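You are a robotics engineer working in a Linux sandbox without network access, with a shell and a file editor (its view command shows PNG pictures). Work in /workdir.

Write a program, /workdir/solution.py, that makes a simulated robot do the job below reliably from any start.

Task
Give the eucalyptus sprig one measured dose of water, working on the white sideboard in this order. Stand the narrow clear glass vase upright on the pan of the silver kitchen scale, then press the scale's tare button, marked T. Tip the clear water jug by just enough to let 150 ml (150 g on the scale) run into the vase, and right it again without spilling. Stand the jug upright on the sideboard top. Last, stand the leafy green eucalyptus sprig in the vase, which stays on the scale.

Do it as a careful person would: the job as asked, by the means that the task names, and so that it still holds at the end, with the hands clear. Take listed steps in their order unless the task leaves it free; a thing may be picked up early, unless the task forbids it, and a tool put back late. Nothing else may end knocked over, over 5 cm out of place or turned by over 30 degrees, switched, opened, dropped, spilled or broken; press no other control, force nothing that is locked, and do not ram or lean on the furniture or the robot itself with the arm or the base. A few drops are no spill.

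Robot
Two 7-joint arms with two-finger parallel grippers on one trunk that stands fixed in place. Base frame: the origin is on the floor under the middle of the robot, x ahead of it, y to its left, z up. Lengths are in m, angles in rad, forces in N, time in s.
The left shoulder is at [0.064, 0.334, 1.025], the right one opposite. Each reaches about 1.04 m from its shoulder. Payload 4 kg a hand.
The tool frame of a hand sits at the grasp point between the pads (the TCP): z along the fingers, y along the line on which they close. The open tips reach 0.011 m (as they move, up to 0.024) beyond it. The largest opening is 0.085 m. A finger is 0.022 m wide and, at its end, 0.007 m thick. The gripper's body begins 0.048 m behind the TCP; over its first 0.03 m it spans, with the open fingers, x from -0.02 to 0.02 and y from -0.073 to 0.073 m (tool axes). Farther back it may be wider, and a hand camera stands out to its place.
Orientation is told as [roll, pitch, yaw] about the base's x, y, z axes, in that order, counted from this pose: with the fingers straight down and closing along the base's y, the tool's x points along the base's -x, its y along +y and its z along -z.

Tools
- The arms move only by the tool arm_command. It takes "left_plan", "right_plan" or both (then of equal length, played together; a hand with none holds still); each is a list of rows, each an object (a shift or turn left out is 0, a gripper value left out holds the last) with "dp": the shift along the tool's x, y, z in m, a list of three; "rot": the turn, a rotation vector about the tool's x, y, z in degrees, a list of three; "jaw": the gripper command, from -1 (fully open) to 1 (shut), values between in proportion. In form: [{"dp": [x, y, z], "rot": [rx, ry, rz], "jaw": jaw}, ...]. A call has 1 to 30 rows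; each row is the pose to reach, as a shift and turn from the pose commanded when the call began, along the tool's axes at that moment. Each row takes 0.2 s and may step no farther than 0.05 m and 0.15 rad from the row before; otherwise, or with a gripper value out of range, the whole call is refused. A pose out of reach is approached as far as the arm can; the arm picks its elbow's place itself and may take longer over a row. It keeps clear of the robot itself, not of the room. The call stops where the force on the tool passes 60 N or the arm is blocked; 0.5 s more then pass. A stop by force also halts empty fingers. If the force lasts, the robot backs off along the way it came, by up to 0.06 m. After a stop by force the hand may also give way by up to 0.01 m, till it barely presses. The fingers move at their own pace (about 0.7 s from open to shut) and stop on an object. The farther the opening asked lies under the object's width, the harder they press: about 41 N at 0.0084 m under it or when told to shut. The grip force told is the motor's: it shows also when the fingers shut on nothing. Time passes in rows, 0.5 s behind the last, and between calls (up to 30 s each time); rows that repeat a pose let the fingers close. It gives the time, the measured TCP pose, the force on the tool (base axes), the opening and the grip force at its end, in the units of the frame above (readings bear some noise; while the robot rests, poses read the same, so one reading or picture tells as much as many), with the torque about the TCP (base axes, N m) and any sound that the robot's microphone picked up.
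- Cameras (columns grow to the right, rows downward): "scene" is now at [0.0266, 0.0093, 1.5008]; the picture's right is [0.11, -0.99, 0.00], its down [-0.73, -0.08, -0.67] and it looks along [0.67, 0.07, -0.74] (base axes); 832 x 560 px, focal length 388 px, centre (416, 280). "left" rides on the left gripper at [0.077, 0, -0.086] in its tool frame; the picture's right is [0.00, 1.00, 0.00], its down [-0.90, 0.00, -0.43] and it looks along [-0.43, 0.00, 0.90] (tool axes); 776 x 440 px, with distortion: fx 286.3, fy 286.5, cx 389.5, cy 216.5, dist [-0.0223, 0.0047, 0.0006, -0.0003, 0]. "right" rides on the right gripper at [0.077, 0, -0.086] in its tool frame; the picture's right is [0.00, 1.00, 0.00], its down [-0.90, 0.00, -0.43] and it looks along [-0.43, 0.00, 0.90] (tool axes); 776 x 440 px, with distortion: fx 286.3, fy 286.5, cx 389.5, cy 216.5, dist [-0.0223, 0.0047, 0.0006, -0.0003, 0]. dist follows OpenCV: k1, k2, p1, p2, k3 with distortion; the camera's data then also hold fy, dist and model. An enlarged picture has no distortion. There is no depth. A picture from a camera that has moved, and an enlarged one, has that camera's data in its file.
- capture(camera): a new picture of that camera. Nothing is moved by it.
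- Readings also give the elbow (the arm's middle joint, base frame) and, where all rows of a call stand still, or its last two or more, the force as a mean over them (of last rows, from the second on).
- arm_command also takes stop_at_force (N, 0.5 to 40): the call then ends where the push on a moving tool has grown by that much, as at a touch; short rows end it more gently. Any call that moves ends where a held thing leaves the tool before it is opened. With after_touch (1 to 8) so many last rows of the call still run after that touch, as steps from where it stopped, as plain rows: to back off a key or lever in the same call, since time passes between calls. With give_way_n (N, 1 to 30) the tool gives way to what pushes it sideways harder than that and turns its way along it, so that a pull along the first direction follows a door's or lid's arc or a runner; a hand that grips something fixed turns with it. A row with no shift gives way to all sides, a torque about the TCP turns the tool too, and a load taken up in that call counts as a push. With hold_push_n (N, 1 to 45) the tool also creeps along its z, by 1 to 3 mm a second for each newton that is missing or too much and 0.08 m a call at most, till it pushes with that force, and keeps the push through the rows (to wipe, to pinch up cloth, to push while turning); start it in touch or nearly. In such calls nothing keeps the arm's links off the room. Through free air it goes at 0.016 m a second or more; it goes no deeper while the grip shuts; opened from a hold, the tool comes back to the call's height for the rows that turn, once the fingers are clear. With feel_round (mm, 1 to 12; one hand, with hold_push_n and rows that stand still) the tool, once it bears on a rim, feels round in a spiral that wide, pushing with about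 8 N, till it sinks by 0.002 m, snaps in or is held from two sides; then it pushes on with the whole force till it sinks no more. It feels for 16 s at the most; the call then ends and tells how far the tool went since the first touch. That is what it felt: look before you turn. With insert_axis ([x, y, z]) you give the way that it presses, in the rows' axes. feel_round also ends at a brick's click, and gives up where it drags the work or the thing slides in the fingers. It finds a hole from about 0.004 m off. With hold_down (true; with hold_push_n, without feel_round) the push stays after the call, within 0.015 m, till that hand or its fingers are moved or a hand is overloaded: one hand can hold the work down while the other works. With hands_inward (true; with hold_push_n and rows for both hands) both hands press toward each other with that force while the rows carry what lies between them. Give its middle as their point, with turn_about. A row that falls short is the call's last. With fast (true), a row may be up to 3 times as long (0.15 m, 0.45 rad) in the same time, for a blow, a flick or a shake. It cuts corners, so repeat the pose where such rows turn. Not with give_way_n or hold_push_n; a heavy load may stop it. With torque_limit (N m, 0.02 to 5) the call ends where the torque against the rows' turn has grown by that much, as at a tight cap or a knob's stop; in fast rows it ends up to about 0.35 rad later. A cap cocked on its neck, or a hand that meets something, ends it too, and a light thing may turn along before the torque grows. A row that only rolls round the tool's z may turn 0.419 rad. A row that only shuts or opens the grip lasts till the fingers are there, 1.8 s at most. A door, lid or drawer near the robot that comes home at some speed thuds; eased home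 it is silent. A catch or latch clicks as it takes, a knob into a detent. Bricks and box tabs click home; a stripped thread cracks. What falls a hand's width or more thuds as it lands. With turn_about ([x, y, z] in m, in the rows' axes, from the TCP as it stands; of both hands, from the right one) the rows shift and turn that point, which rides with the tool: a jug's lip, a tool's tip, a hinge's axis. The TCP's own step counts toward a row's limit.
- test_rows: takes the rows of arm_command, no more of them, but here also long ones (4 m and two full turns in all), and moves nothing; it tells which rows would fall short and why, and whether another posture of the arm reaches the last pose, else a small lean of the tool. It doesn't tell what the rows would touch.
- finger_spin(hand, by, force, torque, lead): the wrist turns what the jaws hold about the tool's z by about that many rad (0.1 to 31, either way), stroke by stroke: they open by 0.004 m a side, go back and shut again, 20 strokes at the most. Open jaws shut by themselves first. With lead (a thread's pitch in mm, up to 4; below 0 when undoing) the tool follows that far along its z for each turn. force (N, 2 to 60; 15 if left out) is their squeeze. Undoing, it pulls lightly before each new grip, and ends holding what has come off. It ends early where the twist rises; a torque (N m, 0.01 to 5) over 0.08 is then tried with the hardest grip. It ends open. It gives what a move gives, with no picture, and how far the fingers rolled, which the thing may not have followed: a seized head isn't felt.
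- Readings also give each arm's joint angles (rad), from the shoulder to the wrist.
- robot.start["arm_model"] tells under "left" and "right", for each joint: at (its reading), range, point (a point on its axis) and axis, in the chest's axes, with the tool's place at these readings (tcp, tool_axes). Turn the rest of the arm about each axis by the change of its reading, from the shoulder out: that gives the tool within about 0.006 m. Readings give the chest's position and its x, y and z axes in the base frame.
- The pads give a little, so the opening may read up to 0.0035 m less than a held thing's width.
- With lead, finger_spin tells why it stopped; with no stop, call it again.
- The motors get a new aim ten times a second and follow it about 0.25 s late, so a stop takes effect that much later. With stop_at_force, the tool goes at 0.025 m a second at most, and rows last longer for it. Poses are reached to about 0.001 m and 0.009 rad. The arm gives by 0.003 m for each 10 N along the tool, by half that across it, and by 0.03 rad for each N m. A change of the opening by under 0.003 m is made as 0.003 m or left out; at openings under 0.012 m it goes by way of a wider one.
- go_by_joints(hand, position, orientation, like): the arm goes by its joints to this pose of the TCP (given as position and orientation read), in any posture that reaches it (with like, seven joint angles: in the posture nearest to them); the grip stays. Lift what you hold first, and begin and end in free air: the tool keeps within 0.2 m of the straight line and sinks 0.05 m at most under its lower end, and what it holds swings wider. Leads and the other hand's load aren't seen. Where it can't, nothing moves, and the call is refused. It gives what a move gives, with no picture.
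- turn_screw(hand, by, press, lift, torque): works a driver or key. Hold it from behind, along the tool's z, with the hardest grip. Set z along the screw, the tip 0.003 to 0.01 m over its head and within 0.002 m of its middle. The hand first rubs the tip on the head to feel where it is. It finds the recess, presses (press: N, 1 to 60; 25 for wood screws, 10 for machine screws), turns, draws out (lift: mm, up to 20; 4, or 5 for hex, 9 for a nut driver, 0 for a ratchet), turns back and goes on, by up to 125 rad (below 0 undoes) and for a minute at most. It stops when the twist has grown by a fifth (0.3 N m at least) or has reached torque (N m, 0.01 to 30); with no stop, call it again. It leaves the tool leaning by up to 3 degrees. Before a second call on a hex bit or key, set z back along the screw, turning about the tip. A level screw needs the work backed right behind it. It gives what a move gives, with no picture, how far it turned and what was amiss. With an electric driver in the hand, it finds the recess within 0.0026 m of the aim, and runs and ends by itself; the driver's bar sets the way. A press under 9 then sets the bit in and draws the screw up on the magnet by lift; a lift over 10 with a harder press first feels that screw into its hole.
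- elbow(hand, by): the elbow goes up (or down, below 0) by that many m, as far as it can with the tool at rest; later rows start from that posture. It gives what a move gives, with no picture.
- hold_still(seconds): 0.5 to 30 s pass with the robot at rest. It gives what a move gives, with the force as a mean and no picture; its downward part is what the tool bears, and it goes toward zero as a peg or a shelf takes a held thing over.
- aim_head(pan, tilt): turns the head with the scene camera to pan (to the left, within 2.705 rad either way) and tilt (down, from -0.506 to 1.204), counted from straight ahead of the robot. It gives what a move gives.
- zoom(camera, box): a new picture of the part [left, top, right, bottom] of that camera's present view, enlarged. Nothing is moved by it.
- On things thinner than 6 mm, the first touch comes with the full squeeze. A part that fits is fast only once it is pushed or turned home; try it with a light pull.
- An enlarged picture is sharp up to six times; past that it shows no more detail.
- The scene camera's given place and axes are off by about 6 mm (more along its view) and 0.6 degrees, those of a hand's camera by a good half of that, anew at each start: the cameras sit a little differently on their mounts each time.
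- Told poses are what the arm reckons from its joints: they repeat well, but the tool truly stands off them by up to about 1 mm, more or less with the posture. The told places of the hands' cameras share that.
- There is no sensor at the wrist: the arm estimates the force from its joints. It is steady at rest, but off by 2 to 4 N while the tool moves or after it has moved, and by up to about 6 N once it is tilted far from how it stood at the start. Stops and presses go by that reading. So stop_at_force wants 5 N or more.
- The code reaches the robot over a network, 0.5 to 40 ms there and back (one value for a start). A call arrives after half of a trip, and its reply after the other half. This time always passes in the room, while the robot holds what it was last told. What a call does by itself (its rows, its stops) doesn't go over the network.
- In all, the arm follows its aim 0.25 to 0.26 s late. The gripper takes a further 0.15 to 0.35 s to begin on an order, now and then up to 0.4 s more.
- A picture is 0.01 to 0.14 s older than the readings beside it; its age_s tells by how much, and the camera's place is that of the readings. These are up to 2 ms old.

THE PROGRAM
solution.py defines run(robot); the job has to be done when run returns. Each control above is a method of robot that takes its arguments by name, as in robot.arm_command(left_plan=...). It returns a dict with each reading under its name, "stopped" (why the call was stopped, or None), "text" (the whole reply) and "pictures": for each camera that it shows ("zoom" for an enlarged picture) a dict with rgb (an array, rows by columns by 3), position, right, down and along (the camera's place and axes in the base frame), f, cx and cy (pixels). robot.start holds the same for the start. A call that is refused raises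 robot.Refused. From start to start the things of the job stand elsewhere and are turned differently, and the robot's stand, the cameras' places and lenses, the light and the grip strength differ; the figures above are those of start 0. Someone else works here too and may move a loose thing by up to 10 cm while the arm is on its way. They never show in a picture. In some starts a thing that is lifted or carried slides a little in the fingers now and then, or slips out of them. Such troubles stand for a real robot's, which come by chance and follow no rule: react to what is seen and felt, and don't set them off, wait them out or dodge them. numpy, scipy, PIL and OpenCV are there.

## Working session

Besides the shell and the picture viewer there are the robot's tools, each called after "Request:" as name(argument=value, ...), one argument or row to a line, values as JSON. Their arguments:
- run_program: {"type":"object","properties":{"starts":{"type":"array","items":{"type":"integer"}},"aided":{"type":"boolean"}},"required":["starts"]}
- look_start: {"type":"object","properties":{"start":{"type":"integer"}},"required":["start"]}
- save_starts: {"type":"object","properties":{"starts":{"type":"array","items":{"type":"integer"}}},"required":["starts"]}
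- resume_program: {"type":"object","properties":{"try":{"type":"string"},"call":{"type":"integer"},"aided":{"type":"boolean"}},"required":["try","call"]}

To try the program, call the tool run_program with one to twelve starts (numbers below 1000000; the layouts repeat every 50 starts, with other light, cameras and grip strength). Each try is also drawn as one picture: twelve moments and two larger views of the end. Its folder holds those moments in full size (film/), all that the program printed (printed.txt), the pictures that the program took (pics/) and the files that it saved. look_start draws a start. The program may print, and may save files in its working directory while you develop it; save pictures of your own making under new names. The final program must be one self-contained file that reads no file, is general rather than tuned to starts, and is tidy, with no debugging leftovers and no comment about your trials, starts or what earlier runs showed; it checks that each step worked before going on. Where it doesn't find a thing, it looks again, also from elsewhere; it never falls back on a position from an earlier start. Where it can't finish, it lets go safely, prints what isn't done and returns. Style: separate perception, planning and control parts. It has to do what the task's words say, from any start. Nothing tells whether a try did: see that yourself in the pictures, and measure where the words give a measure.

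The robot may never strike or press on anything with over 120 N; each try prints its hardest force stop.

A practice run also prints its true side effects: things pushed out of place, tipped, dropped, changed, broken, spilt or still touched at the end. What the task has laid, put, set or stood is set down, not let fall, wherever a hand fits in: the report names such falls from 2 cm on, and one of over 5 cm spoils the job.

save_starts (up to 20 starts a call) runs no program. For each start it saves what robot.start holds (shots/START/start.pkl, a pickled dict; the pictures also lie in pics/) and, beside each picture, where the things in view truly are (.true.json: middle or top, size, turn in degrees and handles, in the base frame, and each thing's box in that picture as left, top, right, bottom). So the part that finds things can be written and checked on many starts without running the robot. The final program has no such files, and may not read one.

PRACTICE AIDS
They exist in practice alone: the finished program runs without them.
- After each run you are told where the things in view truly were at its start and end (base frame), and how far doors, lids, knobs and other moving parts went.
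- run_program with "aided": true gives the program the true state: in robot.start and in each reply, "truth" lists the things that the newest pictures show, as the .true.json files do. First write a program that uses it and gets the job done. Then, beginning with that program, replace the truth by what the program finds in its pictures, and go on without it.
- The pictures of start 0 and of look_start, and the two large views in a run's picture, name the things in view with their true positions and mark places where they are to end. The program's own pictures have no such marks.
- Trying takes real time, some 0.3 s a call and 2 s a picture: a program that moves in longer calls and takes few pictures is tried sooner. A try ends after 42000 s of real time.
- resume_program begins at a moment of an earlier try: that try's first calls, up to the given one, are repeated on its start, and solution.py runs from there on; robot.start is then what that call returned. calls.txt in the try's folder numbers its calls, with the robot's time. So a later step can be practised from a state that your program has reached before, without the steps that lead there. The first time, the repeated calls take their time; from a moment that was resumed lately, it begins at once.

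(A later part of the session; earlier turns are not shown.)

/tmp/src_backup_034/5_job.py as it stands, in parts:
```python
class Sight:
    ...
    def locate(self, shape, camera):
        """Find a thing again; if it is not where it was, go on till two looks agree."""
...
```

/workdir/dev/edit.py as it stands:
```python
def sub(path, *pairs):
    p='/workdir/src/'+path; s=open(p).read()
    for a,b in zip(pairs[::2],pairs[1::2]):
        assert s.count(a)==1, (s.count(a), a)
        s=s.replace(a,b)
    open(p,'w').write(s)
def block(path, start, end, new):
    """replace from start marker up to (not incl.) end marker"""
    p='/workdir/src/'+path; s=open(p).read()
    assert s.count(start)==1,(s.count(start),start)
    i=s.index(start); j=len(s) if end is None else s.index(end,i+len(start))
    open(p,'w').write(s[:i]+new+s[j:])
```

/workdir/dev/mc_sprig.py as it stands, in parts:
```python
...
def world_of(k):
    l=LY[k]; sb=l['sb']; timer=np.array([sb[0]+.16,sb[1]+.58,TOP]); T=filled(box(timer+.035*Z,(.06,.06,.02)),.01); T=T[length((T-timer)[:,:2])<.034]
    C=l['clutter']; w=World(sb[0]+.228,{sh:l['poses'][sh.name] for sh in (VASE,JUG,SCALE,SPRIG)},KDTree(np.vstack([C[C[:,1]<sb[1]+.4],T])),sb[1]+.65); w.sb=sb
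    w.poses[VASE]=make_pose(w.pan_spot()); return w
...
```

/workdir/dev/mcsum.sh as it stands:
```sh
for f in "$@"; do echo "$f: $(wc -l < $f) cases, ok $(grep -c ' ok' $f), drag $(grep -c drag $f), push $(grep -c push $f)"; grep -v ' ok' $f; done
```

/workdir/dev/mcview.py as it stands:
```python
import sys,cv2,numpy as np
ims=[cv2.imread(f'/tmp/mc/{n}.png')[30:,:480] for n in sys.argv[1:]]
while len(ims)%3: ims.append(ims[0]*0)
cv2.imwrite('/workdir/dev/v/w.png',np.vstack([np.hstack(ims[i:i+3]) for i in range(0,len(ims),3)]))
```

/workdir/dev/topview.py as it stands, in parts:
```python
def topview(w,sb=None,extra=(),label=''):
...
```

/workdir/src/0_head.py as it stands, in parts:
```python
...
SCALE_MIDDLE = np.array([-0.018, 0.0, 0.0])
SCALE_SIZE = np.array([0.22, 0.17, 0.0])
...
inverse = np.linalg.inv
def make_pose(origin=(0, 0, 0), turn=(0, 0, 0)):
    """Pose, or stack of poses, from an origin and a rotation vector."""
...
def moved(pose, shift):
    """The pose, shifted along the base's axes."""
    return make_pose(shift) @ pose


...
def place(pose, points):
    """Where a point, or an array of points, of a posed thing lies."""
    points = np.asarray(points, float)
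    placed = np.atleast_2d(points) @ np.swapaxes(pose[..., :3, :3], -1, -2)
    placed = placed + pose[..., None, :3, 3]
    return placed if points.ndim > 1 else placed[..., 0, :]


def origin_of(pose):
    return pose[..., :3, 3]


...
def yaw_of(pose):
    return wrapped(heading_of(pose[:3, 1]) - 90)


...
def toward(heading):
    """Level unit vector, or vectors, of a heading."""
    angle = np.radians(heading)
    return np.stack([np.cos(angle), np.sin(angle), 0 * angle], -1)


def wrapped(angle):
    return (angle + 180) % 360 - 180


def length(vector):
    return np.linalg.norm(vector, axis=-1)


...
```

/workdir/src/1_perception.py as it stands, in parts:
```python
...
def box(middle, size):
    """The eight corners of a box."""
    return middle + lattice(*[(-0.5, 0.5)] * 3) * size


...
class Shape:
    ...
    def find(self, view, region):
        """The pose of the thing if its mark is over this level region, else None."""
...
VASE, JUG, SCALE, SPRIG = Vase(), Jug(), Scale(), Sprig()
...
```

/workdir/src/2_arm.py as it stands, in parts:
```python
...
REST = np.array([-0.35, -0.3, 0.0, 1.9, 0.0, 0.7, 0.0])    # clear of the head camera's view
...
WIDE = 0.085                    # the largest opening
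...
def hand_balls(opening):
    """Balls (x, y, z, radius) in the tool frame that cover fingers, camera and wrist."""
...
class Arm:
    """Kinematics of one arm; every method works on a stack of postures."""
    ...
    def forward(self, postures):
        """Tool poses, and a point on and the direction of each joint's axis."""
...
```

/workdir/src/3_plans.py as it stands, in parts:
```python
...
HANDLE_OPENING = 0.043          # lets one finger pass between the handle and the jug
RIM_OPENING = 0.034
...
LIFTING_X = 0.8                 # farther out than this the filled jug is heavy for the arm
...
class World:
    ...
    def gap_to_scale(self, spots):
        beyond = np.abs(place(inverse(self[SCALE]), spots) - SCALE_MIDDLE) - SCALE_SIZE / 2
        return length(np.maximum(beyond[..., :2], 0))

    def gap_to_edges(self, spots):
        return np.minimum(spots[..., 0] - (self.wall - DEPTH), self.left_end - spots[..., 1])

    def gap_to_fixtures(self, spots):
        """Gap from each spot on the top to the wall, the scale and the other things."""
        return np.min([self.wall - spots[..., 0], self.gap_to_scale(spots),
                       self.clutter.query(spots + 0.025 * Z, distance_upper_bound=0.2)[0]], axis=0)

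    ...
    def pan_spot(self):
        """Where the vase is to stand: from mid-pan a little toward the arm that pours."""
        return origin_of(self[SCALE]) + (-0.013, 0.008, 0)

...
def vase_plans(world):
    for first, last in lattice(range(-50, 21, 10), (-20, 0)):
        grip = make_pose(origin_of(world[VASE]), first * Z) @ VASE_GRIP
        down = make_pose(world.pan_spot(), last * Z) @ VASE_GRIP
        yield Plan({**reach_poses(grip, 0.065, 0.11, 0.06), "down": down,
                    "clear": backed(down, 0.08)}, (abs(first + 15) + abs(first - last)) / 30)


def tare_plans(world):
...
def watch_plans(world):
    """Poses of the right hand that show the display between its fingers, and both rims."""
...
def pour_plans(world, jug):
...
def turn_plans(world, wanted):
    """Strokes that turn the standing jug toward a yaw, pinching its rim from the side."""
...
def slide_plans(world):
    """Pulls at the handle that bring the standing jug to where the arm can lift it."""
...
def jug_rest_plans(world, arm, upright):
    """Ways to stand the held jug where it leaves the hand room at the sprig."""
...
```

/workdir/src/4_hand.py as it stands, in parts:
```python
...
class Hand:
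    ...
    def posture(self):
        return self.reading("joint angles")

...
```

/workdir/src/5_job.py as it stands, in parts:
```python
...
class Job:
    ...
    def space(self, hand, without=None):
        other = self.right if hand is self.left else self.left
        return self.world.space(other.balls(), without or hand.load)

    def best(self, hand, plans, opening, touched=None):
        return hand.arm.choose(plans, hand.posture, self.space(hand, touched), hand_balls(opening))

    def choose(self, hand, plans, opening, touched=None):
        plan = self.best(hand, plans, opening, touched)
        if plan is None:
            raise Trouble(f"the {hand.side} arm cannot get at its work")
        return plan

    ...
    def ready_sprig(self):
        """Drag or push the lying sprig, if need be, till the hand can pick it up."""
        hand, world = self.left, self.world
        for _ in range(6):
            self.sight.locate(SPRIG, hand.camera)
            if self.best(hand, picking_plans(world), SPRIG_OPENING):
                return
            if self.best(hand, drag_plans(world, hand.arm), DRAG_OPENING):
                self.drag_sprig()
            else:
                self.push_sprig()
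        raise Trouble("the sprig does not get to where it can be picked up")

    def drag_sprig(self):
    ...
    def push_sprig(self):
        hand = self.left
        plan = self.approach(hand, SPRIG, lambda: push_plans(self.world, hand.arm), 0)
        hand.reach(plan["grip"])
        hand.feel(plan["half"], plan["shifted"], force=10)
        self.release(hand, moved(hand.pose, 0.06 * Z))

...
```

```bash
cd /workdir && cat > dev/spriglog.py <<'E'
import sys,re
L=open(f'/workdir/runs/{sys.argv[1]}/log.txt').read(); L=L[max(L.find('## stand_sprig'),0):]; last=None
for l in L.split('\n'):
    if ' zoom ' in l or 'weight' in l or 'glance scale' in l or 'glance vase' in l or 'glance jug' in l or 'hold_still' in l: continue
    if l.startswith('      '):
        m=l.split('|')[-1]
        if m!=last: print('     true',m)
        last=m; continue
    print(re.sub(r' q=\[.*?\] (\[.*?\])?| real \S+|arm_command |_plan|\'','',l)[:170])
E
python3 dev/spriglog.py 037_start35; echo; python3 dev/spriglog.py 037_start39; grep survey.wall runs/037*/log.txt
```

```text
## stand_sprig call 293
## watch call 293
294 t=257.0 {right: 1} p=[0.6902, -0.1878, 1.108] w=0.0852 g=0.1 F=[-0.7, 3.8, -3.4]  
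     true  sprig [0.861, 0.371, 0.828] y26.0 t0
  > plan ([watch], 0.0, [-0.86, 1.0, -1.38, 1.52, -0.02, 0.52, 1.12])
  > glance sprig left 0.03 None r=0.37
  > glance sprig left 0.14 None r=0.36
  > glance sprig scene 0.03 None r=0.16
  > glance sprig scene 0.14 None r=0.21
  > glance sprig right 0.03 None r=0.31
  > glance sprig right 0.14 None r=0.30
!! stand_sprig: Trouble(the sprig is not to be seen where it was)
## look_round call 306
307 t=265.4 go_by_joints {hand: left} p=[0.6038, 0.4579, 1.0285] w=0.0432 g=0.0 F=[2.2, -2.2, -0.3]  
308 t=268.3 go_by_joints {hand: left} p=[0.4555, 0.4721, 1.2116] w=0.0432 g=0.0 F=[0.0, -2.4, -0.3]  
310 t=270.7 {left: 1} p=[0.4558, 0.4721, 1.2111] w=0.0852 g=0.0 F=[-0.1, -2.2, -0.1]  
311 t=272.7 go_by_joints {hand: right} p=[0.6096, -0.2102, 1.0108] w=0.0852 g=0.0 F=[0.0, 2.2, -0.4]  
312 t=274.7 go_by_joints {hand: right} p=[0.5278, -0.3347, 1.0872] w=0.0852 g=0.1 F=[-0.6, -0.7, 0.7]  
313 t=276.4 go_by_joints {hand: right} p=[0.4547, -0.4732, 1.2114] w=0.0852 g=0.0 F=[-0.5, 0.8, 0.4]  
315 t=278.1 {right: 1} p=[0.455, -0.473, 1.2114] w=0.0852 g=0.1 F=[-0.8, 0.4, 0.3]  
  > glance sprig scene 0.04 [928, 422, 827] y39 t0.0 r=0.55
  > glance sprig left 0.04 [933, 423, 827] y38 t0.0 r=0.55
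  > glance sprig left 0.03 [933, 423, 827] y38 t0.0 r=0.55
  > survey wall 1.087,0.498 [ 5.4 -0.5  0.6] [-3.7  5.3 -4.6] [-0.1  4.3 -0.8]
## stand_vase call 336
## stand_sprig call 336
## watch call 336
337 t=282.2 {right: 1} p=[0.455, -0.473, 1.2115] w=0.0852 g=0.0 F=[-0.9, 0.4, 0.3]  
  > plan ([watch], 0.7, [-0.81, 1.07, -1.41, 1.38, 0.05, 0.66, 1.13])
338 t=284.6 go_by_joints {hand: right} p=[0.5247, -0.2952, 1.0626] w=0.0852 g=0.1 F=[-1.2, 0.8, 0.6]  
339 t=286.5 go_by_joints {hand: right} p=[0.6109, -0.1935, 1.0333] w=0.0852 g=0.0 F=[-1.5, 1.1, -1.0]  
340 t=288.4 go_by_joints {hand: right} p=[0.7025, -0.1863, 1.1081] w=0.0852 g=0.1 F=[-0.7, 4.0, -2.3]  
  > glance sprig left 0.03 [933, 423, 827] y38 t0.0 r=0.55
  > plan None
  > plan ([shifted, clear], 4.2, [0.04, 0.94, 0.11, 0.76, 0.05, 1.02, -0.33])
## drag_sprig call 350
351 t=295.4 {left: 1} p=[0.4558, 0.4721, 1.2112] w=0.0804 g=0.1 F=[0.0, -2.7, -3.5]  
  > plan ([shifted, clear], 4.2, [0.04, 0.94, 0.11, 0.76, 0.05, 1.02, -0.33])
352 t=300.8 go_by_joints {hand: left} p=[0.8371, 0.3652, 0.9479] w=0.0804 g=0.1 F=[0.9, -2.2, -1.0]  
  > glance sprig left 0.03 [933, 421, 827] y38 t0.0 r=0.56
355 t=303.7 {left: 5} p=[0.8539, 0.3691, 0.8919] w=0.0804 g=0.0 F=[0.0, -2.2, -0.2]  
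  > glance sprig left 0.02 [934, 422, 827] y38 t0.0 r=0.48
357 t=306.8 {left: 12, stop_at_force: 10} p=[0.8729, 0.3748, 0.8457] w=0.0804 g=0.1 F=[0.1, -1.7, -0.6]  
358 t=307.9 {left: 1} p=[0.8729, 0.3746, 0.8459] w=0.0584 g=0.0 F=[0.3, -2.1, 0.0]  
     true  sprig [0.86, 0.374, 0.828] y24.0 t0
359 t=309.1 {left: 1} p=[0.8729, 0.3746, 0.8459] w=0.0544 g=0.1 F=[0.3, -2.1, 0.0]  
     true  sprig [0.86, 0.375, 0.828] y24.0 t0
360 t=310.4 {left: 1} p=[0.8729, 0.3746, 0.8459] w=0.0504 g=0.1 F=[0.3, -2.1, -0.1]  
     true  sprig [0.859, 0.375, 0.828] y22.0 t0
361 t=311.6 {left: 1} p=[0.8729, 0.3746, 0.8461] w=0.0492 g=17.9 F=[0.2, -2.2, 0.0]  
     true  sprig [0.859, 0.374, 0.828] y21.0 t0
362 t=315.1 {left: 15} p=[0.7537, 0.3748, 0.8481] w=0.0492 g=18.0 F=[0.0, -1.4, -0.5]  
     true  sprig [0.74, 0.375, 0.83] y22.0 t0
363 t=316.5 {left: 1} p=[0.7536, 0.3749, 0.8481] w=0.08 g=0.1 F=[0.0, -1.4, -0.5]  
     true  sprig [0.74, 0.374, 0.828] y22.0 t0
364 t=318.6 {left: 8} p=[0.7175, 0.3629, 0.9287] w=0.08 g=0.2 F=[1.5, -0.6, -1.2]  
  > glance sprig left 0.03 [819, 421, 827] y35 t0.0 r=0.52
  > glance sprig left 0.03 [818, 422, 827] y35 t0.0 r=0.52
  > plan ([grip, lifted], 1.8, [0.04, 0.9, 0.18, 0.75, 0.02, 1.23, -0.55])
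367 t=320.4 {left: 1} p=[0.7177, 0.363, 0.9283] w=0.064 g=0.1 F=[1.5, -0.6, -1.2]  
  > plan ([grip, lifted], 1.8, [0.04, 0.9, 0.18, 0.75, 0.02, 1.23, -0.55])
368 t=322.9 go_by_joints {hand: left} p=[0.7824, 0.3962, 0.969] w=0.064 g=0.0 F=[-0.7, -0.9, -0.6]  
  > glance sprig left 0.03 [818, 420, 827] y34 t0.0 r=0.50
371 t=325.9 {left: 6} p=[0.8017, 0.4104, 0.8929] w=0.064 g=0.1 F=[0.1, -0.8, 1.1]  
  > glance sprig left 0.02 None r=0.25
  > glance sprig scene 0.02 [812, 418, 827] y34 t0.0 r=0.56
374 t=329.2 {left: 12, stop_at_force: 10} p=[0.8144, 0.4167, 0.8473] w=0.064 g=0.0 F=[-0.2, -1.3, 0.0]  
375 t=330.6 {left: 1} p=[0.8144, 0.4167, 0.8471] w=0.0388 g=0.1 F=[-0.3, -0.6, -0.4]  
376 t=331.5 {left: 1} p=[0.8144, 0.4167, 0.8474] w=0.0368 g=18.1 F=[-0.2, -0.6, -0.4]  
377 t=334.2 {left: 11} p=[0.7819, 0.3956, 0.9701] w=0.0368 g=18.0 F=[0.1, -1.4, -2.3]  
     true  sprig [0.707, 0.354, 0.95] y22.0 t0
  > plan ([down, clear], 1.6, [0.65, 0.79, 0.16, 1.32, -0.54, -0.9, 0.27])
378 t=339.1 go_by_joints {hand: left} p=[0.9001, 0.4902, 1.3696] w=0.0368 g=17.9 F=[2.5, -3.6, -2.4]  
     true  sprig [0.895, 0.506, 1.283] y-39.0 t77
REFUSED go_by_joints it found no way there; nothing moved {hand: left, position: [0.8305938617828406, -0.020424165817905928, 1.252030664244465], orientation: [2.860375512
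379 t=341.7 go_by_joints {hand: left} p=[0.9168, 0.2049, 1.3166] w=0.0368 g=17.6 F=[1.8, -1.3, -0.2]  
     true  sprig [0.929, 0.212, 1.23] y-69.0 t85
380 t=343.5 go_by_joints {hand: left} p=[0.8305, -0.0198, 1.2525] w=0.0368 g=18.3 F=[1.7, -0.8, -1.6]  
     true  sprig [0.85, -0.024, 1.167] y-101.0 t90
     true  sprig [0.85, -0.024, 1.166] y-101.0 t90
  > held sprig [851, -22, 1251] y85 t90.4 r=0.74 end-mouth [ 2.  0. 29.] inhand [-8. -1. 19.] [-221.  -20.  -45.]
383 t=346.4 {left: 3} p=[0.8304, -0.0208, 1.2584] w=0.0368 g=17.9 F=[2.8, -0.3, -2.0]  
     true  sprig [0.849, -0.025, 1.172] y-97.0 t90
  > held sprig [851, -24, 1258] y79 t89.9 r=0.74 end-mouth [-1. -1. 36.] inhand [-6. -1. 19.] [-220.  -20.  -45.]
385 t=349.4 {left: 12, stop_at_force: 7} p=[0.8305, -0.0202, 1.2119] w=0.0368 g=18.0 F=[1.6, 0.3, -1.9]  
     true  sprig [0.849, -0.025, 1.126] y-97.0 t90
  > held sprig [851, -23, 1210] y80 t90.0 r=0.71 end-mouth [ -0.  -0. -12.] inhand [-8. -1. 19.] [-221.  -20.  -45.]
387 t=355.8 {left: 29, stop_at_force: 7} p=[0.8303, -0.0201, 1.0815] w=0.0372 g=18.7 F=[0.8, 2.0, -0.5]  
     true  sprig [0.85, -0.024, 0.995] y-106.0 t91
388 t=357.1 {left: 1} p=[0.8304, -0.0201, 1.0814] w=0.064 g=0.1 F=[1.2, 1.2, -0.3]  
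     true  sprig [0.833, -0.019, 0.984] y-151.0 t101
389 t=359.6 {left: 9} p=[0.732, -0.0028, 1.0818] w=0.064 g=0.1 F=[2.0, -1.0, -0.7]  
394 t=364.2 go_by_joints {hand: left} p=[0.6866, 0.0055, 1.1939] w=0.064 g=0.1 F=[1.6, -0.3, -2.4]  
395 t=370.1 go_by_joints {hand: left} p=[0.4556, 0.4723, 1.2117] w=0.064 g=0.1 F=[2.6, -2.3, -1.0]  
397 t=372.3 {left: 1} p=[0.4557, 0.4722, 1.2115] w=0.0848 g=0.0 F=[2.2, -2.7, -1.0]  
398 t=374.8 go_by_joints {hand: right} p=[0.4987, -0.1841, 0.9783] w=0.0852 g=0.1 F=[-0.2, 2.0, 0.3]  
399 t=377.3 go_by_joints {hand: right} p=[0.4556, -0.4737, 1.2117] w=0.0852 g=0.1 F=[0.0, 0.9, 0.9]  
401 t=379.1 {right: 1} p=[0.4557, -0.4735, 1.2117] w=0.0852 g=0.0 F=[0.0, 0.9, 0.8]  


## stand_sprig call 288
## watch call 288
289 t=207.5 {right: 1} p=[0.6889, -0.2328, 1.1081] w=0.0846 g=0.0 F=[-0.3, -0.9, -0.3]  
     true  sprig [0.949, 0.22, 0.828] y-95.0 t0
  > plan ([watch], 0.0, [-0.93, 1.04, -1.41, 1.46, 0.01, 0.63, 1.15])
  > glance sprig left 0.03 [954, 128, 827] y-82 t0.0 r=0.47
  > glance sprig left 0.03 [952, 126, 827] y-82 t0.0 r=0.47
  > plan None
  > plan None
## push_sprig call 297
298 t=215.2 {left: 1} p=[0.6497, 0.1959, 1.0836] w=0.0 g=22.1 F=[-2.4, -0.4, -0.1]  
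  > plan ([shifted, clear], 4.9, [0.29, 1.08, 0.93, 1.17, 1.3, -0.82, -1.72])
299 t=218.3 go_by_joints {hand: left} p=[0.862, 0.3379, 1.2514] w=0.0 g=21.6 F=[-2.4, 1.7, -1.5]  
300 t=220.2 go_by_joints {hand: left} p=[0.9132, 0.3307, 0.9433] w=0.0 g=21.6 F=[-0.9, 1.6, 0.1]  
  > glance sprig left 0.03 [953, 130, 827] y-84 t0.0 r=0.44
  > glance sprig left 0.03 [953, 130, 827] y-84 t0.0 r=0.44
304 t=223.6 {left: 6} p=[0.9582, 0.3231, 0.8841] w=0.0 g=21.9 F=[-1.1, -0.7, -0.4]  
  > glance sprig left 0.02 None r=0.32
  > glance sprig scene 0.02 [952, 137, 827] y-85 t0.0 r=0.45
307 t=226.4 {left: 10, stop_at_force: 10} p=[0.9584, 0.3236, 0.8446] w=0.0 g=21.4 F=[-0.2, -1.2, 0.5]  
308 t=231.7 {left: 24, stop_at_force: 10} p=[0.8543, 0.307, 0.8473] w=0.0 g=22.1 F=[1.3, 1.6, 2.7]  
     true  sprig [0.885, 0.205, 0.828] y-86.0 t3
309 t=232.4 {left: 1} p=[0.8543, 0.307, 0.8473] w=0.0 g=22.3 F=[1.4, 1.6, 2.5]  
310 t=234.1 {left: 6} p=[0.8536, 0.3065, 0.9041] w=0.0 g=22.0 F=[-0.5, -1.0, -0.1]  
     true  sprig [0.885, 0.205, 0.828] y-86.0 t0
  > glance sprig left 0.03 None r=0.21
  > glance sprig left 0.14 [903, 116, 827] y-75 t0.0 r=0.47
  > glance sprig left 0.03 [902, 116, 827] y-75 t0.0 r=0.45
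  > plan None
  > plan ([shifted, clear], 7.3, [0.11, 1.14, 0.81, 1.01, 1.39, -1.38, -1.31])
## drag_sprig call 313
314 t=238.9 {left: 1} p=[0.8536, 0.3064, 0.9041] w=0.0803 g=0.2 F=[-0.5, -1.0, -0.1]  
  > plan ([shifted, clear], 7.3, [0.11, 1.14, 0.81, 1.01, 1.39, -1.38, -1.31])
315 t=242.4 go_by_joints {hand: left} p=[0.8567, 0.3728, 0.9585] w=0.0803 g=0.0 F=[-0.2, -1.7, 0.6]  
316 t=244.2 go_by_joints {hand: left} p=[0.8366, 0.2528, 0.915] w=0.0803 g=0.1 F=[1.8, -0.9, 0.1]  
  > glance sprig left 0.03 [905, 115, 827] y-74 t0.0 r=0.53
319 t=247.1 {left: 5} p=[0.8562, 0.2228, 0.8716] w=0.0803 g=0.1 F=[-0.6, -0.4, 1.1]  
  > glance sprig left 0.02 None r=0.43
  > glance sprig scene 0.02 None r=0.32
  > glance sprig right 0.02 None r=0.27
323 t=249.1 {left: 5} p=[0.837, 0.2507, 0.9145] w=0.0803 g=0.2 F=[1.1, 0.2, -0.5]  
  > glance sprig left 0.02 [903, 119, 827] y-74 t0.0 r=0.53
  > plan ([shifted, clear], 7.5, [0.12, 1.13, 0.81, 1.04, 1.38, -1.36, -1.31])
  > glance sprig left 0.03 [906, 113, 827] y-74 t0.0 r=0.53
326 t=253.3 {left: 5} p=[0.8566, 0.2218, 0.8734] w=0.0803 g=0.1 F=[-0.2, -1.1, 1.5]  
327 t=256.4 {left: 13, stop_at_force: 10} p=[0.8805, 0.1888, 0.8429] w=0.0803 g=0.1 F=[0.8, 1.4, 0.1]  
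328 t=257.7 {left: 1} p=[0.8804, 0.1889, 0.8429] w=0.0585 g=0.1 F=[0.8, 1.4, 0.2]  
329 t=258.9 {left: 1} p=[0.8804, 0.1889, 0.8431] w=0.0542 g=0.2 F=[0.3, 1.3, 0.3]  
     true  sprig [0.885, 0.206, 0.828] y-84.0 t0
330 t=260.5 {left: 1} p=[0.8804, 0.1891, 0.8425] w=0.0511 g=0.1 F=[0.3, 0.0, -0.6]  
     true  sprig [0.884, 0.205, 0.828] y-79.0 t0
331 t=262.5 {left: 1} p=[0.881, 0.1893, 0.8432] w=0.0484 g=4.5 F=[0.1, -0.1, -1.8]  stopped in row 1 (left hand): the held thing left the tool; the commanded pose is now 
     true  sprig [0.884, 0.206, 0.828] y-78.0 t1
332 t=263.8 {left: 1} p=[0.8808, 0.189, 0.8432] w=0.0484 g=26.1 F=[-1.0, -0.7, -2.0]  
     true  sprig [0.884, 0.205, 0.828] y-78.0 t1
333 t=269.1 {left: 24} p=[0.7591, 0.3669, 0.8453] w=0.0484 g=26.1 F=[-0.2, -1.4, 0.5]  
     true  sprig [0.754, 0.383, 0.83] y-48.0 t1
334 t=270.4 {left: 1} p=[0.759, 0.3658, 0.8457] w=0.0807 g=0.2 F=[0.3, 0.0, 0.5]  
     true  sprig [0.754, 0.382, 0.828] y-48.0 t0
335 t=272.5 {left: 8} p=[0.6919, 0.3964, 0.895] w=0.0807 g=0.1 F=[-0.1, -0.7, 1.5]  
  > glance sprig left 0.03 [823, 323, 827] y-36 t0.0 r=0.51
  > glance sprig left 0.03 [823, 323, 827] y-36 t0.0 r=0.51
  > plan ([grip, lifted], 2.1, [0.13, 1.02, 0.92, 0.68, 2.13, -1.49, -2.12])
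338 t=274.2 {left: 1} p=[0.6921, 0.3962, 0.8949] w=0.0647 g=0.1 F=[0.0, -0.7, 1.2]  
  > plan ([grip, lifted], 2.1, [0.13, 1.02, 0.92, 0.68, 2.13, -1.49, -2.12])
339 t=278.5 go_by_joints {hand: left} p=[0.7874, 0.349, 0.9702] w=0.0647 g=0.1 F=[-0.8, -1.6, 0.2]  
  > glance sprig left 0.03 [823, 325, 827] y-36 t0.0 r=0.55
342 t=281.7 {left: 6} p=[0.8079, 0.3359, 0.8932] w=0.0647 g=0.0 F=[-0.2, 0.7, 0.3]  
  > glance sprig left 0.02 None r=0.28
  > glance sprig scene 0.02 [823, 330, 827] y-36 t0.0 r=0.55
345 t=284.9 {left: 12, stop_at_force: 10} p=[0.82, 0.3273, 0.8464] w=0.0647 g=0.0 F=[0.5, 0.0, -2.0]  
346 t=286.0 {left: 1} p=[0.8199, 0.3274, 0.8463] w=0.0386 g=0.0 F=[0.5, -0.1, -2.0]  
     true  sprig [0.754, 0.382, 0.828] y-47.0 t0
347 t=287.8 {left: 1} p=[0.8199, 0.3274, 0.8464] w=0.0371 g=16.6 F=[0.5, 0.0, -1.9]  
348 t=290.5 {left: 11} p=[0.7875, 0.3506, 0.9705] w=0.0371 g=16.2 F=[-0.1, -1.7, 1.7]  
     true  sprig [0.721, 0.405, 0.952] y-47.0 t1
  > plan ([down, clear], 1.6, [0.68, 0.93, -0.05, 1.04, 2.32, 1.02, -2.4])
349 t=295.1 go_by_joints {hand: left} p=[0.8707, 0.1993, 1.5697] w=0.0371 g=15.9 F=[-0.6, -0.2, -1.0]  
     true  sprig [0.882, 0.253, 1.5] y-83.0 t85
350 t=299.7 go_by_joints {hand: left} p=[0.8319, -0.068, 1.252] w=0.0371 g=15.3 F=[-1.5, 0.6, -0.3]  
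     true  sprig [0.85, -0.07, 1.165] y-91.0 t90
     true  sprig [0.851, -0.069, 1.166] y-91.0 t90
  > held sprig [851, -68, 1251] y95 t90.5 r=0.79 end-mouth [ 2.  0. 29.] inhand [-8.  0. 18.] [-221.  -19.  -47.]
353 t=301.8 {left: 3} p=[0.8309, -0.0679, 1.2582] w=0.0371 g=16.0 F=[-0.9, 0.7, 1.8]  
     true  sprig [0.849, -0.07, 1.172] y-86.0 t90
  > held sprig [850, -68, 1255] y89 t89.9 r=0.79 end-mouth [-1. -0. 33.] inhand [-9.  0. 17.] [-223.  -19.  -48.]
355 t=304.6 {left: 11, stop_at_force: 7} p=[0.8319, -0.0676, 1.2152] w=0.0371 g=16.3 F=[-1.1, -1.1, 0.3]  
     true  sprig [0.85, -0.07, 1.129] y-86.0 t90
  > held sprig [851, -68, 1212] y89 t89.9 r=0.77 end-mouth [ -0.  -2. -10.] inhand [-9.  0. 18.] [-222.  -19.  -48.]
357 t=310.9 {left: 29, stop_at_force: 7} p=[0.8313, -0.0666, 1.0834] w=0.0371 g=15.7 F=[-1.6, -0.5, 1.0]  
     true  sprig [0.849, -0.068, 0.997] y-87.0 t90
358 t=312.2 {left: 1} p=[0.8314, -0.0667, 1.0842] w=0.064 g=0.1 F=[-2.9, -1.0, -0.1]  
     true  sprig [0.832, -0.067, 0.984] y-140.0 t101
359 t=314.5 {left: 9} p=[0.7312, -0.0669, 1.0834] w=0.064 g=0.1 F=[-2.0, -1.2, 0.5]  
364 t=320.9 go_by_joints {hand: left} p=[0.6723, 0.2377, 1.2116] w=0.064 g=0.1 F=[-2.6, -1.0, -0.5]  
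365 t=324.1 go_by_joints {hand: left} p=[0.4833, 0.3738, 1.2083] w=0.064 g=0.1 F=[-2.1, 1.5, 1.3]  
366 t=326.3 go_by_joints {hand: left} p=[0.4535, 0.421, 1.1651] w=0.064 g=0.0 F=[-0.9, -0.4, -0.4]  
367 t=328.4 go_by_joints {hand: left} p=[0.4557, 0.4729, 1.2112] w=0.064 g=0.1 F=[-2.2, -0.5, -1.1]  
369 t=330.5 {left: 1} p=[0.4558, 0.4725, 1.2111] w=0.0846 g=0.2 F=[-2.2, -0.6, -1.2]  
370 t=333.0 go_by_joints {hand: right} p=[0.6106, -0.3137, 1.0399] w=0.0846 g=0.0 F=[-1.4, 0.6, -1.5]  
371 t=335.5 go_by_joints {hand: right} p=[0.4553, -0.4728, 1.2114] w=0.0846 g=0.1 F=[-2.5, -1.6, 0.1]  
373 t=337.2 {right: 1} p=[0.4557, -0.4729, 1.2113] w=0.0846 g=0.1 F=[-2.4, -1.6, 0.1]  

runs/037_start35/log.txt:  > survey wall 1.087,0.500 [ 4.1 -0.7  0.9] [-3.8  5.3 -4.3] [ 0.1  4.2 -1. ]
runs/037_start35/log.txt:  > survey wall 1.087,0.498 [ 5.4 -0.5  0.6] [-3.7  5.3 -4.6] [-0.1  4.3 -0.8]
runs/037_start39/log.txt:  > survey wall 1.087,0.457 [-5.5  7.6 -9.4] [ 1.2  0.7 -5.2] [-2.7  5.6 -1.5]
```

```bash
cd /workdir && cat > /tmp/e.py <<'E'
exec(open('/workdir/dev/edit.py').read())
sub('5_job.py','''            self.sight.locate(SPRIG, hand.camera)
            if self.best(hand, picking_plans''','''            if self.best(hand, picking_plans''',
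'''                self.push_sprig()
''','''                self.push_sprig()
            self.sight.locate(SPRIG, hand.camera)
''')
E
python3 /tmp/e.py; cat > dev/mc_jug.py <<'E'
# Monte-Carlo of the vase, tare, watch and jug plans; args: mode range
main=__name__=='__main__'; __name__='x'; exec(open('/workdir/dev/mc_sprig.py').read())
R=Arm(_st,'right')
REL={n:np.array([l['poses'][n][:2,3]-l['sb'][:2] for l in LY.values()]) for n in('vase','scale','jug')}
def ok(w):
    v,j=origin_of(w[VASE])[None],origin_of(w[JUG])[None]; h=place(w[JUG],.105*X)[None]; c=place(w[SCALE],box(SCALE_MIDDLE,SCALE_SIZE))
    return (min(w.gap_to_edges(v),w.gap_to_scale(v))>.048 and w.clutter.query(v+.03*Z)[0]>.03 and min(w.gap_to_edges(j),w.gap_to_fixtures(j))>.062 and w.gap_to_scale(h)>.01 and w.gap_to_edges(c).min()>-.005
            and length(place(w[SPRIG],SPRIG.outline)-j).min()>.065)
def make(n,mode):
    r=np.random.default_rng(n); k=sorted(LY)[n%len(LY)]; w=world_of(k); sb=np.array(w.sb); w.poses[VASE]=LY[k]['poses']['vase']; P=dict(w.poses)
    for _ in range(9999):
        w.poses=dict(P)
        if mode=='random':
            for sh in (VASE,SCALE,JUG):
                a=REL[sh.name]; w.poses[sh]=make_pose((*(sb[:2]+r.uniform(a.min(0)-.01,a.max(0)+.01)),sh.level),(r.uniform(0,360) if sh is JUG else 0)*Z)
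        elif mode!='orig':
            sh={'vase':VASE,'jug':JUG,'scale':SCALE}[mode]; w.poses[sh]=moved(w[sh],r.uniform(.06,.1)*toward(r.uniform(0,360)))
        if mode=='orig' or ok(w): break
    else: w.poses=dict(P)
    return k,w
def case(n,mode):
    k,w=make(n,mode); o=[f'{n} L{k}']; w.trail=[w[JUG]]; w.vase0=w[VASE]
    def ch(A,plans,without,op,balls=()): return A.choose(plans,REST,w.space(balls,without),hand_balls(op))
    if not ch(R,vase_plans(w),VASE,WIDE): return o+['NOVASE'],w
    w.poses[VASE]=make_pose(w.pan_spot())
    if not ch(R,tare_plans(w),SCALE,0): return o+['NOTARE'],w
    def pour_cost(j):
        p=ch(L,pour_plans(w,j),JUG,HANDLE_OPENING); return p.cost if p else np.inf
    for _ in range(7):
        spot=np.minimum(origin_of(w[JUG]),(LIFTING_X,np.inf,np.inf))
        costs={y:pour_cost(make_pose(spot,y*Z))+abs(wrapped(y-yaw_of(w[JUG])))/60 for y in (70,85,100,115)}; wanted=min(costs,key=costs.get)
        if pour_cost(w[JUG])<costs[wanted]+1.5: break
        p=w[JUG][0,3]>LIFTING_X+.035 and ch(L,slide_plans(w),JUG,HANDLE_OPENING)
        if p: w.poses[JUG]=p['slid']@inverse(p['grip'])@w[JUG]; o.append('slide')
        else:
            p=ch(L,turn_plans(w,wanted),JUG,RIM_OPENING)
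            if not p: return o+[f'NOTURN {costs[wanted]:.1f}'],w
            w.poses[JUG]=p['turned']@inverse(p['grip'])@w[JUG]; o.append(f'turn{yaw_of(w[JUG]):.0f}')
    else: return o+['ENDLESS'],w
    q=ch(R,watch_plans(w),None,WIDE)
    if not q: return o+['NOWATCH'],w
    b=hand_balls(WIDE); J=R.forward(q.posture[None])[1][0]
    balls=np.vstack([np.column_stack([place(q['watch'],b[:,:3]),b[:,3]]),np.column_stack([np.linspace(J[3],J[5],4),[.06]*4])])
    p=ch(L,pour_plans(w,w[JUG]),JUG,HANDLE_OPENING,balls)
    if not p: return o+['NOPOUR'],w
    if not ch(L,jug_rest_plans(w,L,p['upright']),JUG,HANDLE_OPENING,balls): return o+['NOREST'],w
    return o+['ok'],w
if main:
    mode=sys.argv[1]
    for n in eval(sys.argv[2]):
        t=time.time(); o,w=case(n,mode); print(*o,'jug',w.trail[0][:2,3].round(2),round(yaw_of(w.trail[0])),'scale',w[SCALE][:2,3].round(2),'vase',w.vase0[:2,3].round(2),f'{time.time()-t:.0f}s',flush=True)
        cv2.imwrite(f'/tmp/mc/j{mode}{n}.png',topview(w,w.sb,(),' '.join(o)))
E
timeout 570 sh -c "python3 dev/mc_jug.py random 'range(0,200)' > /tmp/a.txt 2>&1 & python3 dev/mc_jug.py jug 'range(0,200)' > /tmp/b.txt 2>&1; wait"; pkill -f mc_jug; sh dev/mcsum.sh /tmp/a.txt /tmp/b.txt
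```

```text
/tmp/a.txt: 181 cases, ok 181, drag 0, push 0
/tmp/b.txt: 172 cases, ok 165, drag 0, push 0
7 L10 turn45 turn65 turn85 turn100 NOTURN 5.5 jug [0.83 0.01] -55 scale [ 0.78 -0.17] vase [ 0.66 -0.34] 4s
19 L25 NOTURN 4.4 jug [0.93 0.18] -34 scale [ 0.81 -0.03] vase [ 0.73 -0.26] 1s
55 L27 NOTURN 2.9 jug [0.92 0.13] -22 scale [ 0.78 -0.01] vase [ 0.67 -0.31] 1s
89 L27 NOTURN 3.1 jug [0.94 0.2 ] -22 scale [ 0.78 -0.01] vase [ 0.67 -0.31] 1s
123 L27 NOTURN 3.2 jug [0.94 0.22] -22 scale [ 0.78 -0.01] vase [ 0.67 -0.31] 1s
148 L16 NOVASE jug [0.69 0.07] -101 scale [ 0.82 -0.08] vase [ 0.68 -0.29] 0s
170 L1 turn-40 NOTURN 3.5 jug [0.92 0.18] -80 scale [ 0.78 -0.02] vase [ 0.74 -0.22] 2s
```

```bash
cd /workdir && sed -i 's/\[30:,:480\]/[30:,:(660 if sys.argv[1][0]=="j" else 480)]/' dev/mcview.py && python3 dev/mcview.py jjug7 jjug19 jjug55 jjug89 jjug148 jjug170; (timeout 500 python3 dev/mc_jug.py vase 'range(0,136)' > /tmp/c.txt 2>&1 & timeout 500 python3 dev/mc_jug.py scale 'range(0,136)' > /tmp/d.txt 2>&1; wait); sh dev/mcsum.sh /tmp/c.txt /tmp/d.txt; cat dev/moves.py; python3 dev/moves.py 2>&1 | tail -40
```

```text
/tmp/c.txt: 136 cases, ok 136, drag 0, push 0
/tmp/d.txt: 131 cases, ok 126, drag 0, push 0
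7 L10 turn45 turn70 NOTURN inf jug [0.76 0.06] -55 scale [ 0.85 -0.22] vase [ 0.66 -0.34] 3s
41 L10 turn45 turn70 NOTURN inf jug [0.76 0.06] -55 scale [ 0.84 -0.24] vase [ 0.66 -0.34] 2s
63 L35 slide turn70 NOTURN inf jug [0.89 0.19] -180 scale [ 0.95 -0.03] vase [ 0.81 -0.21] 3s
75 L10 turn45 turn70 NOTURN inf jug [0.76 0.06] -55 scale [ 0.87 -0.2 ] vase [ 0.66 -0.34] 2s
114 L16 NOVASE jug [0.73 0.15] -101 scale [ 0.88 -0.01] vase [ 0.68 -0.29] 0s
import sys,re,glob,numpy as np
for f in sorted(glob.glob(f'/workdir/runs/{sys.argv[1]}/log.txt')):
    last={}; call=None; prev=None
    for l in open(f):
        if re.match(r'\s*\d+ t=',l): call=l.strip()
        elif l.startswith('      ') and call:
            for th in ('vase','jug','sprig','scale'):
                m=re.search(th+r' (\[.*?\]) y(\S+) t(\S+)',l)
                if m:
                    p=np.array(eval(m.group(1)))
                    g=re.search(r' g=(\S+)',call); 
                    if th in last and np.linalg.norm((p-last[th])[:2])>0.008 and abs(p[2]-last[th][2])<0.003 and (not g or float(g.group(1))<1):
                        c=re.sub(r'F=.*','',call)
                        print(f.split('/')[-2],th,np.round(1000*(p-last[th])),p,c[:130])
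                    last[th]=p
Traceback (most recent call last):
  File "/workdir/dev/moves.py", line 2, in <module>
    for f in sorted(glob.glob(f'/workdir/runs/{sys.argv[1]}/log.txt')):
                                               ~~~~~~~~^^^
IndexError: list index out of range
```

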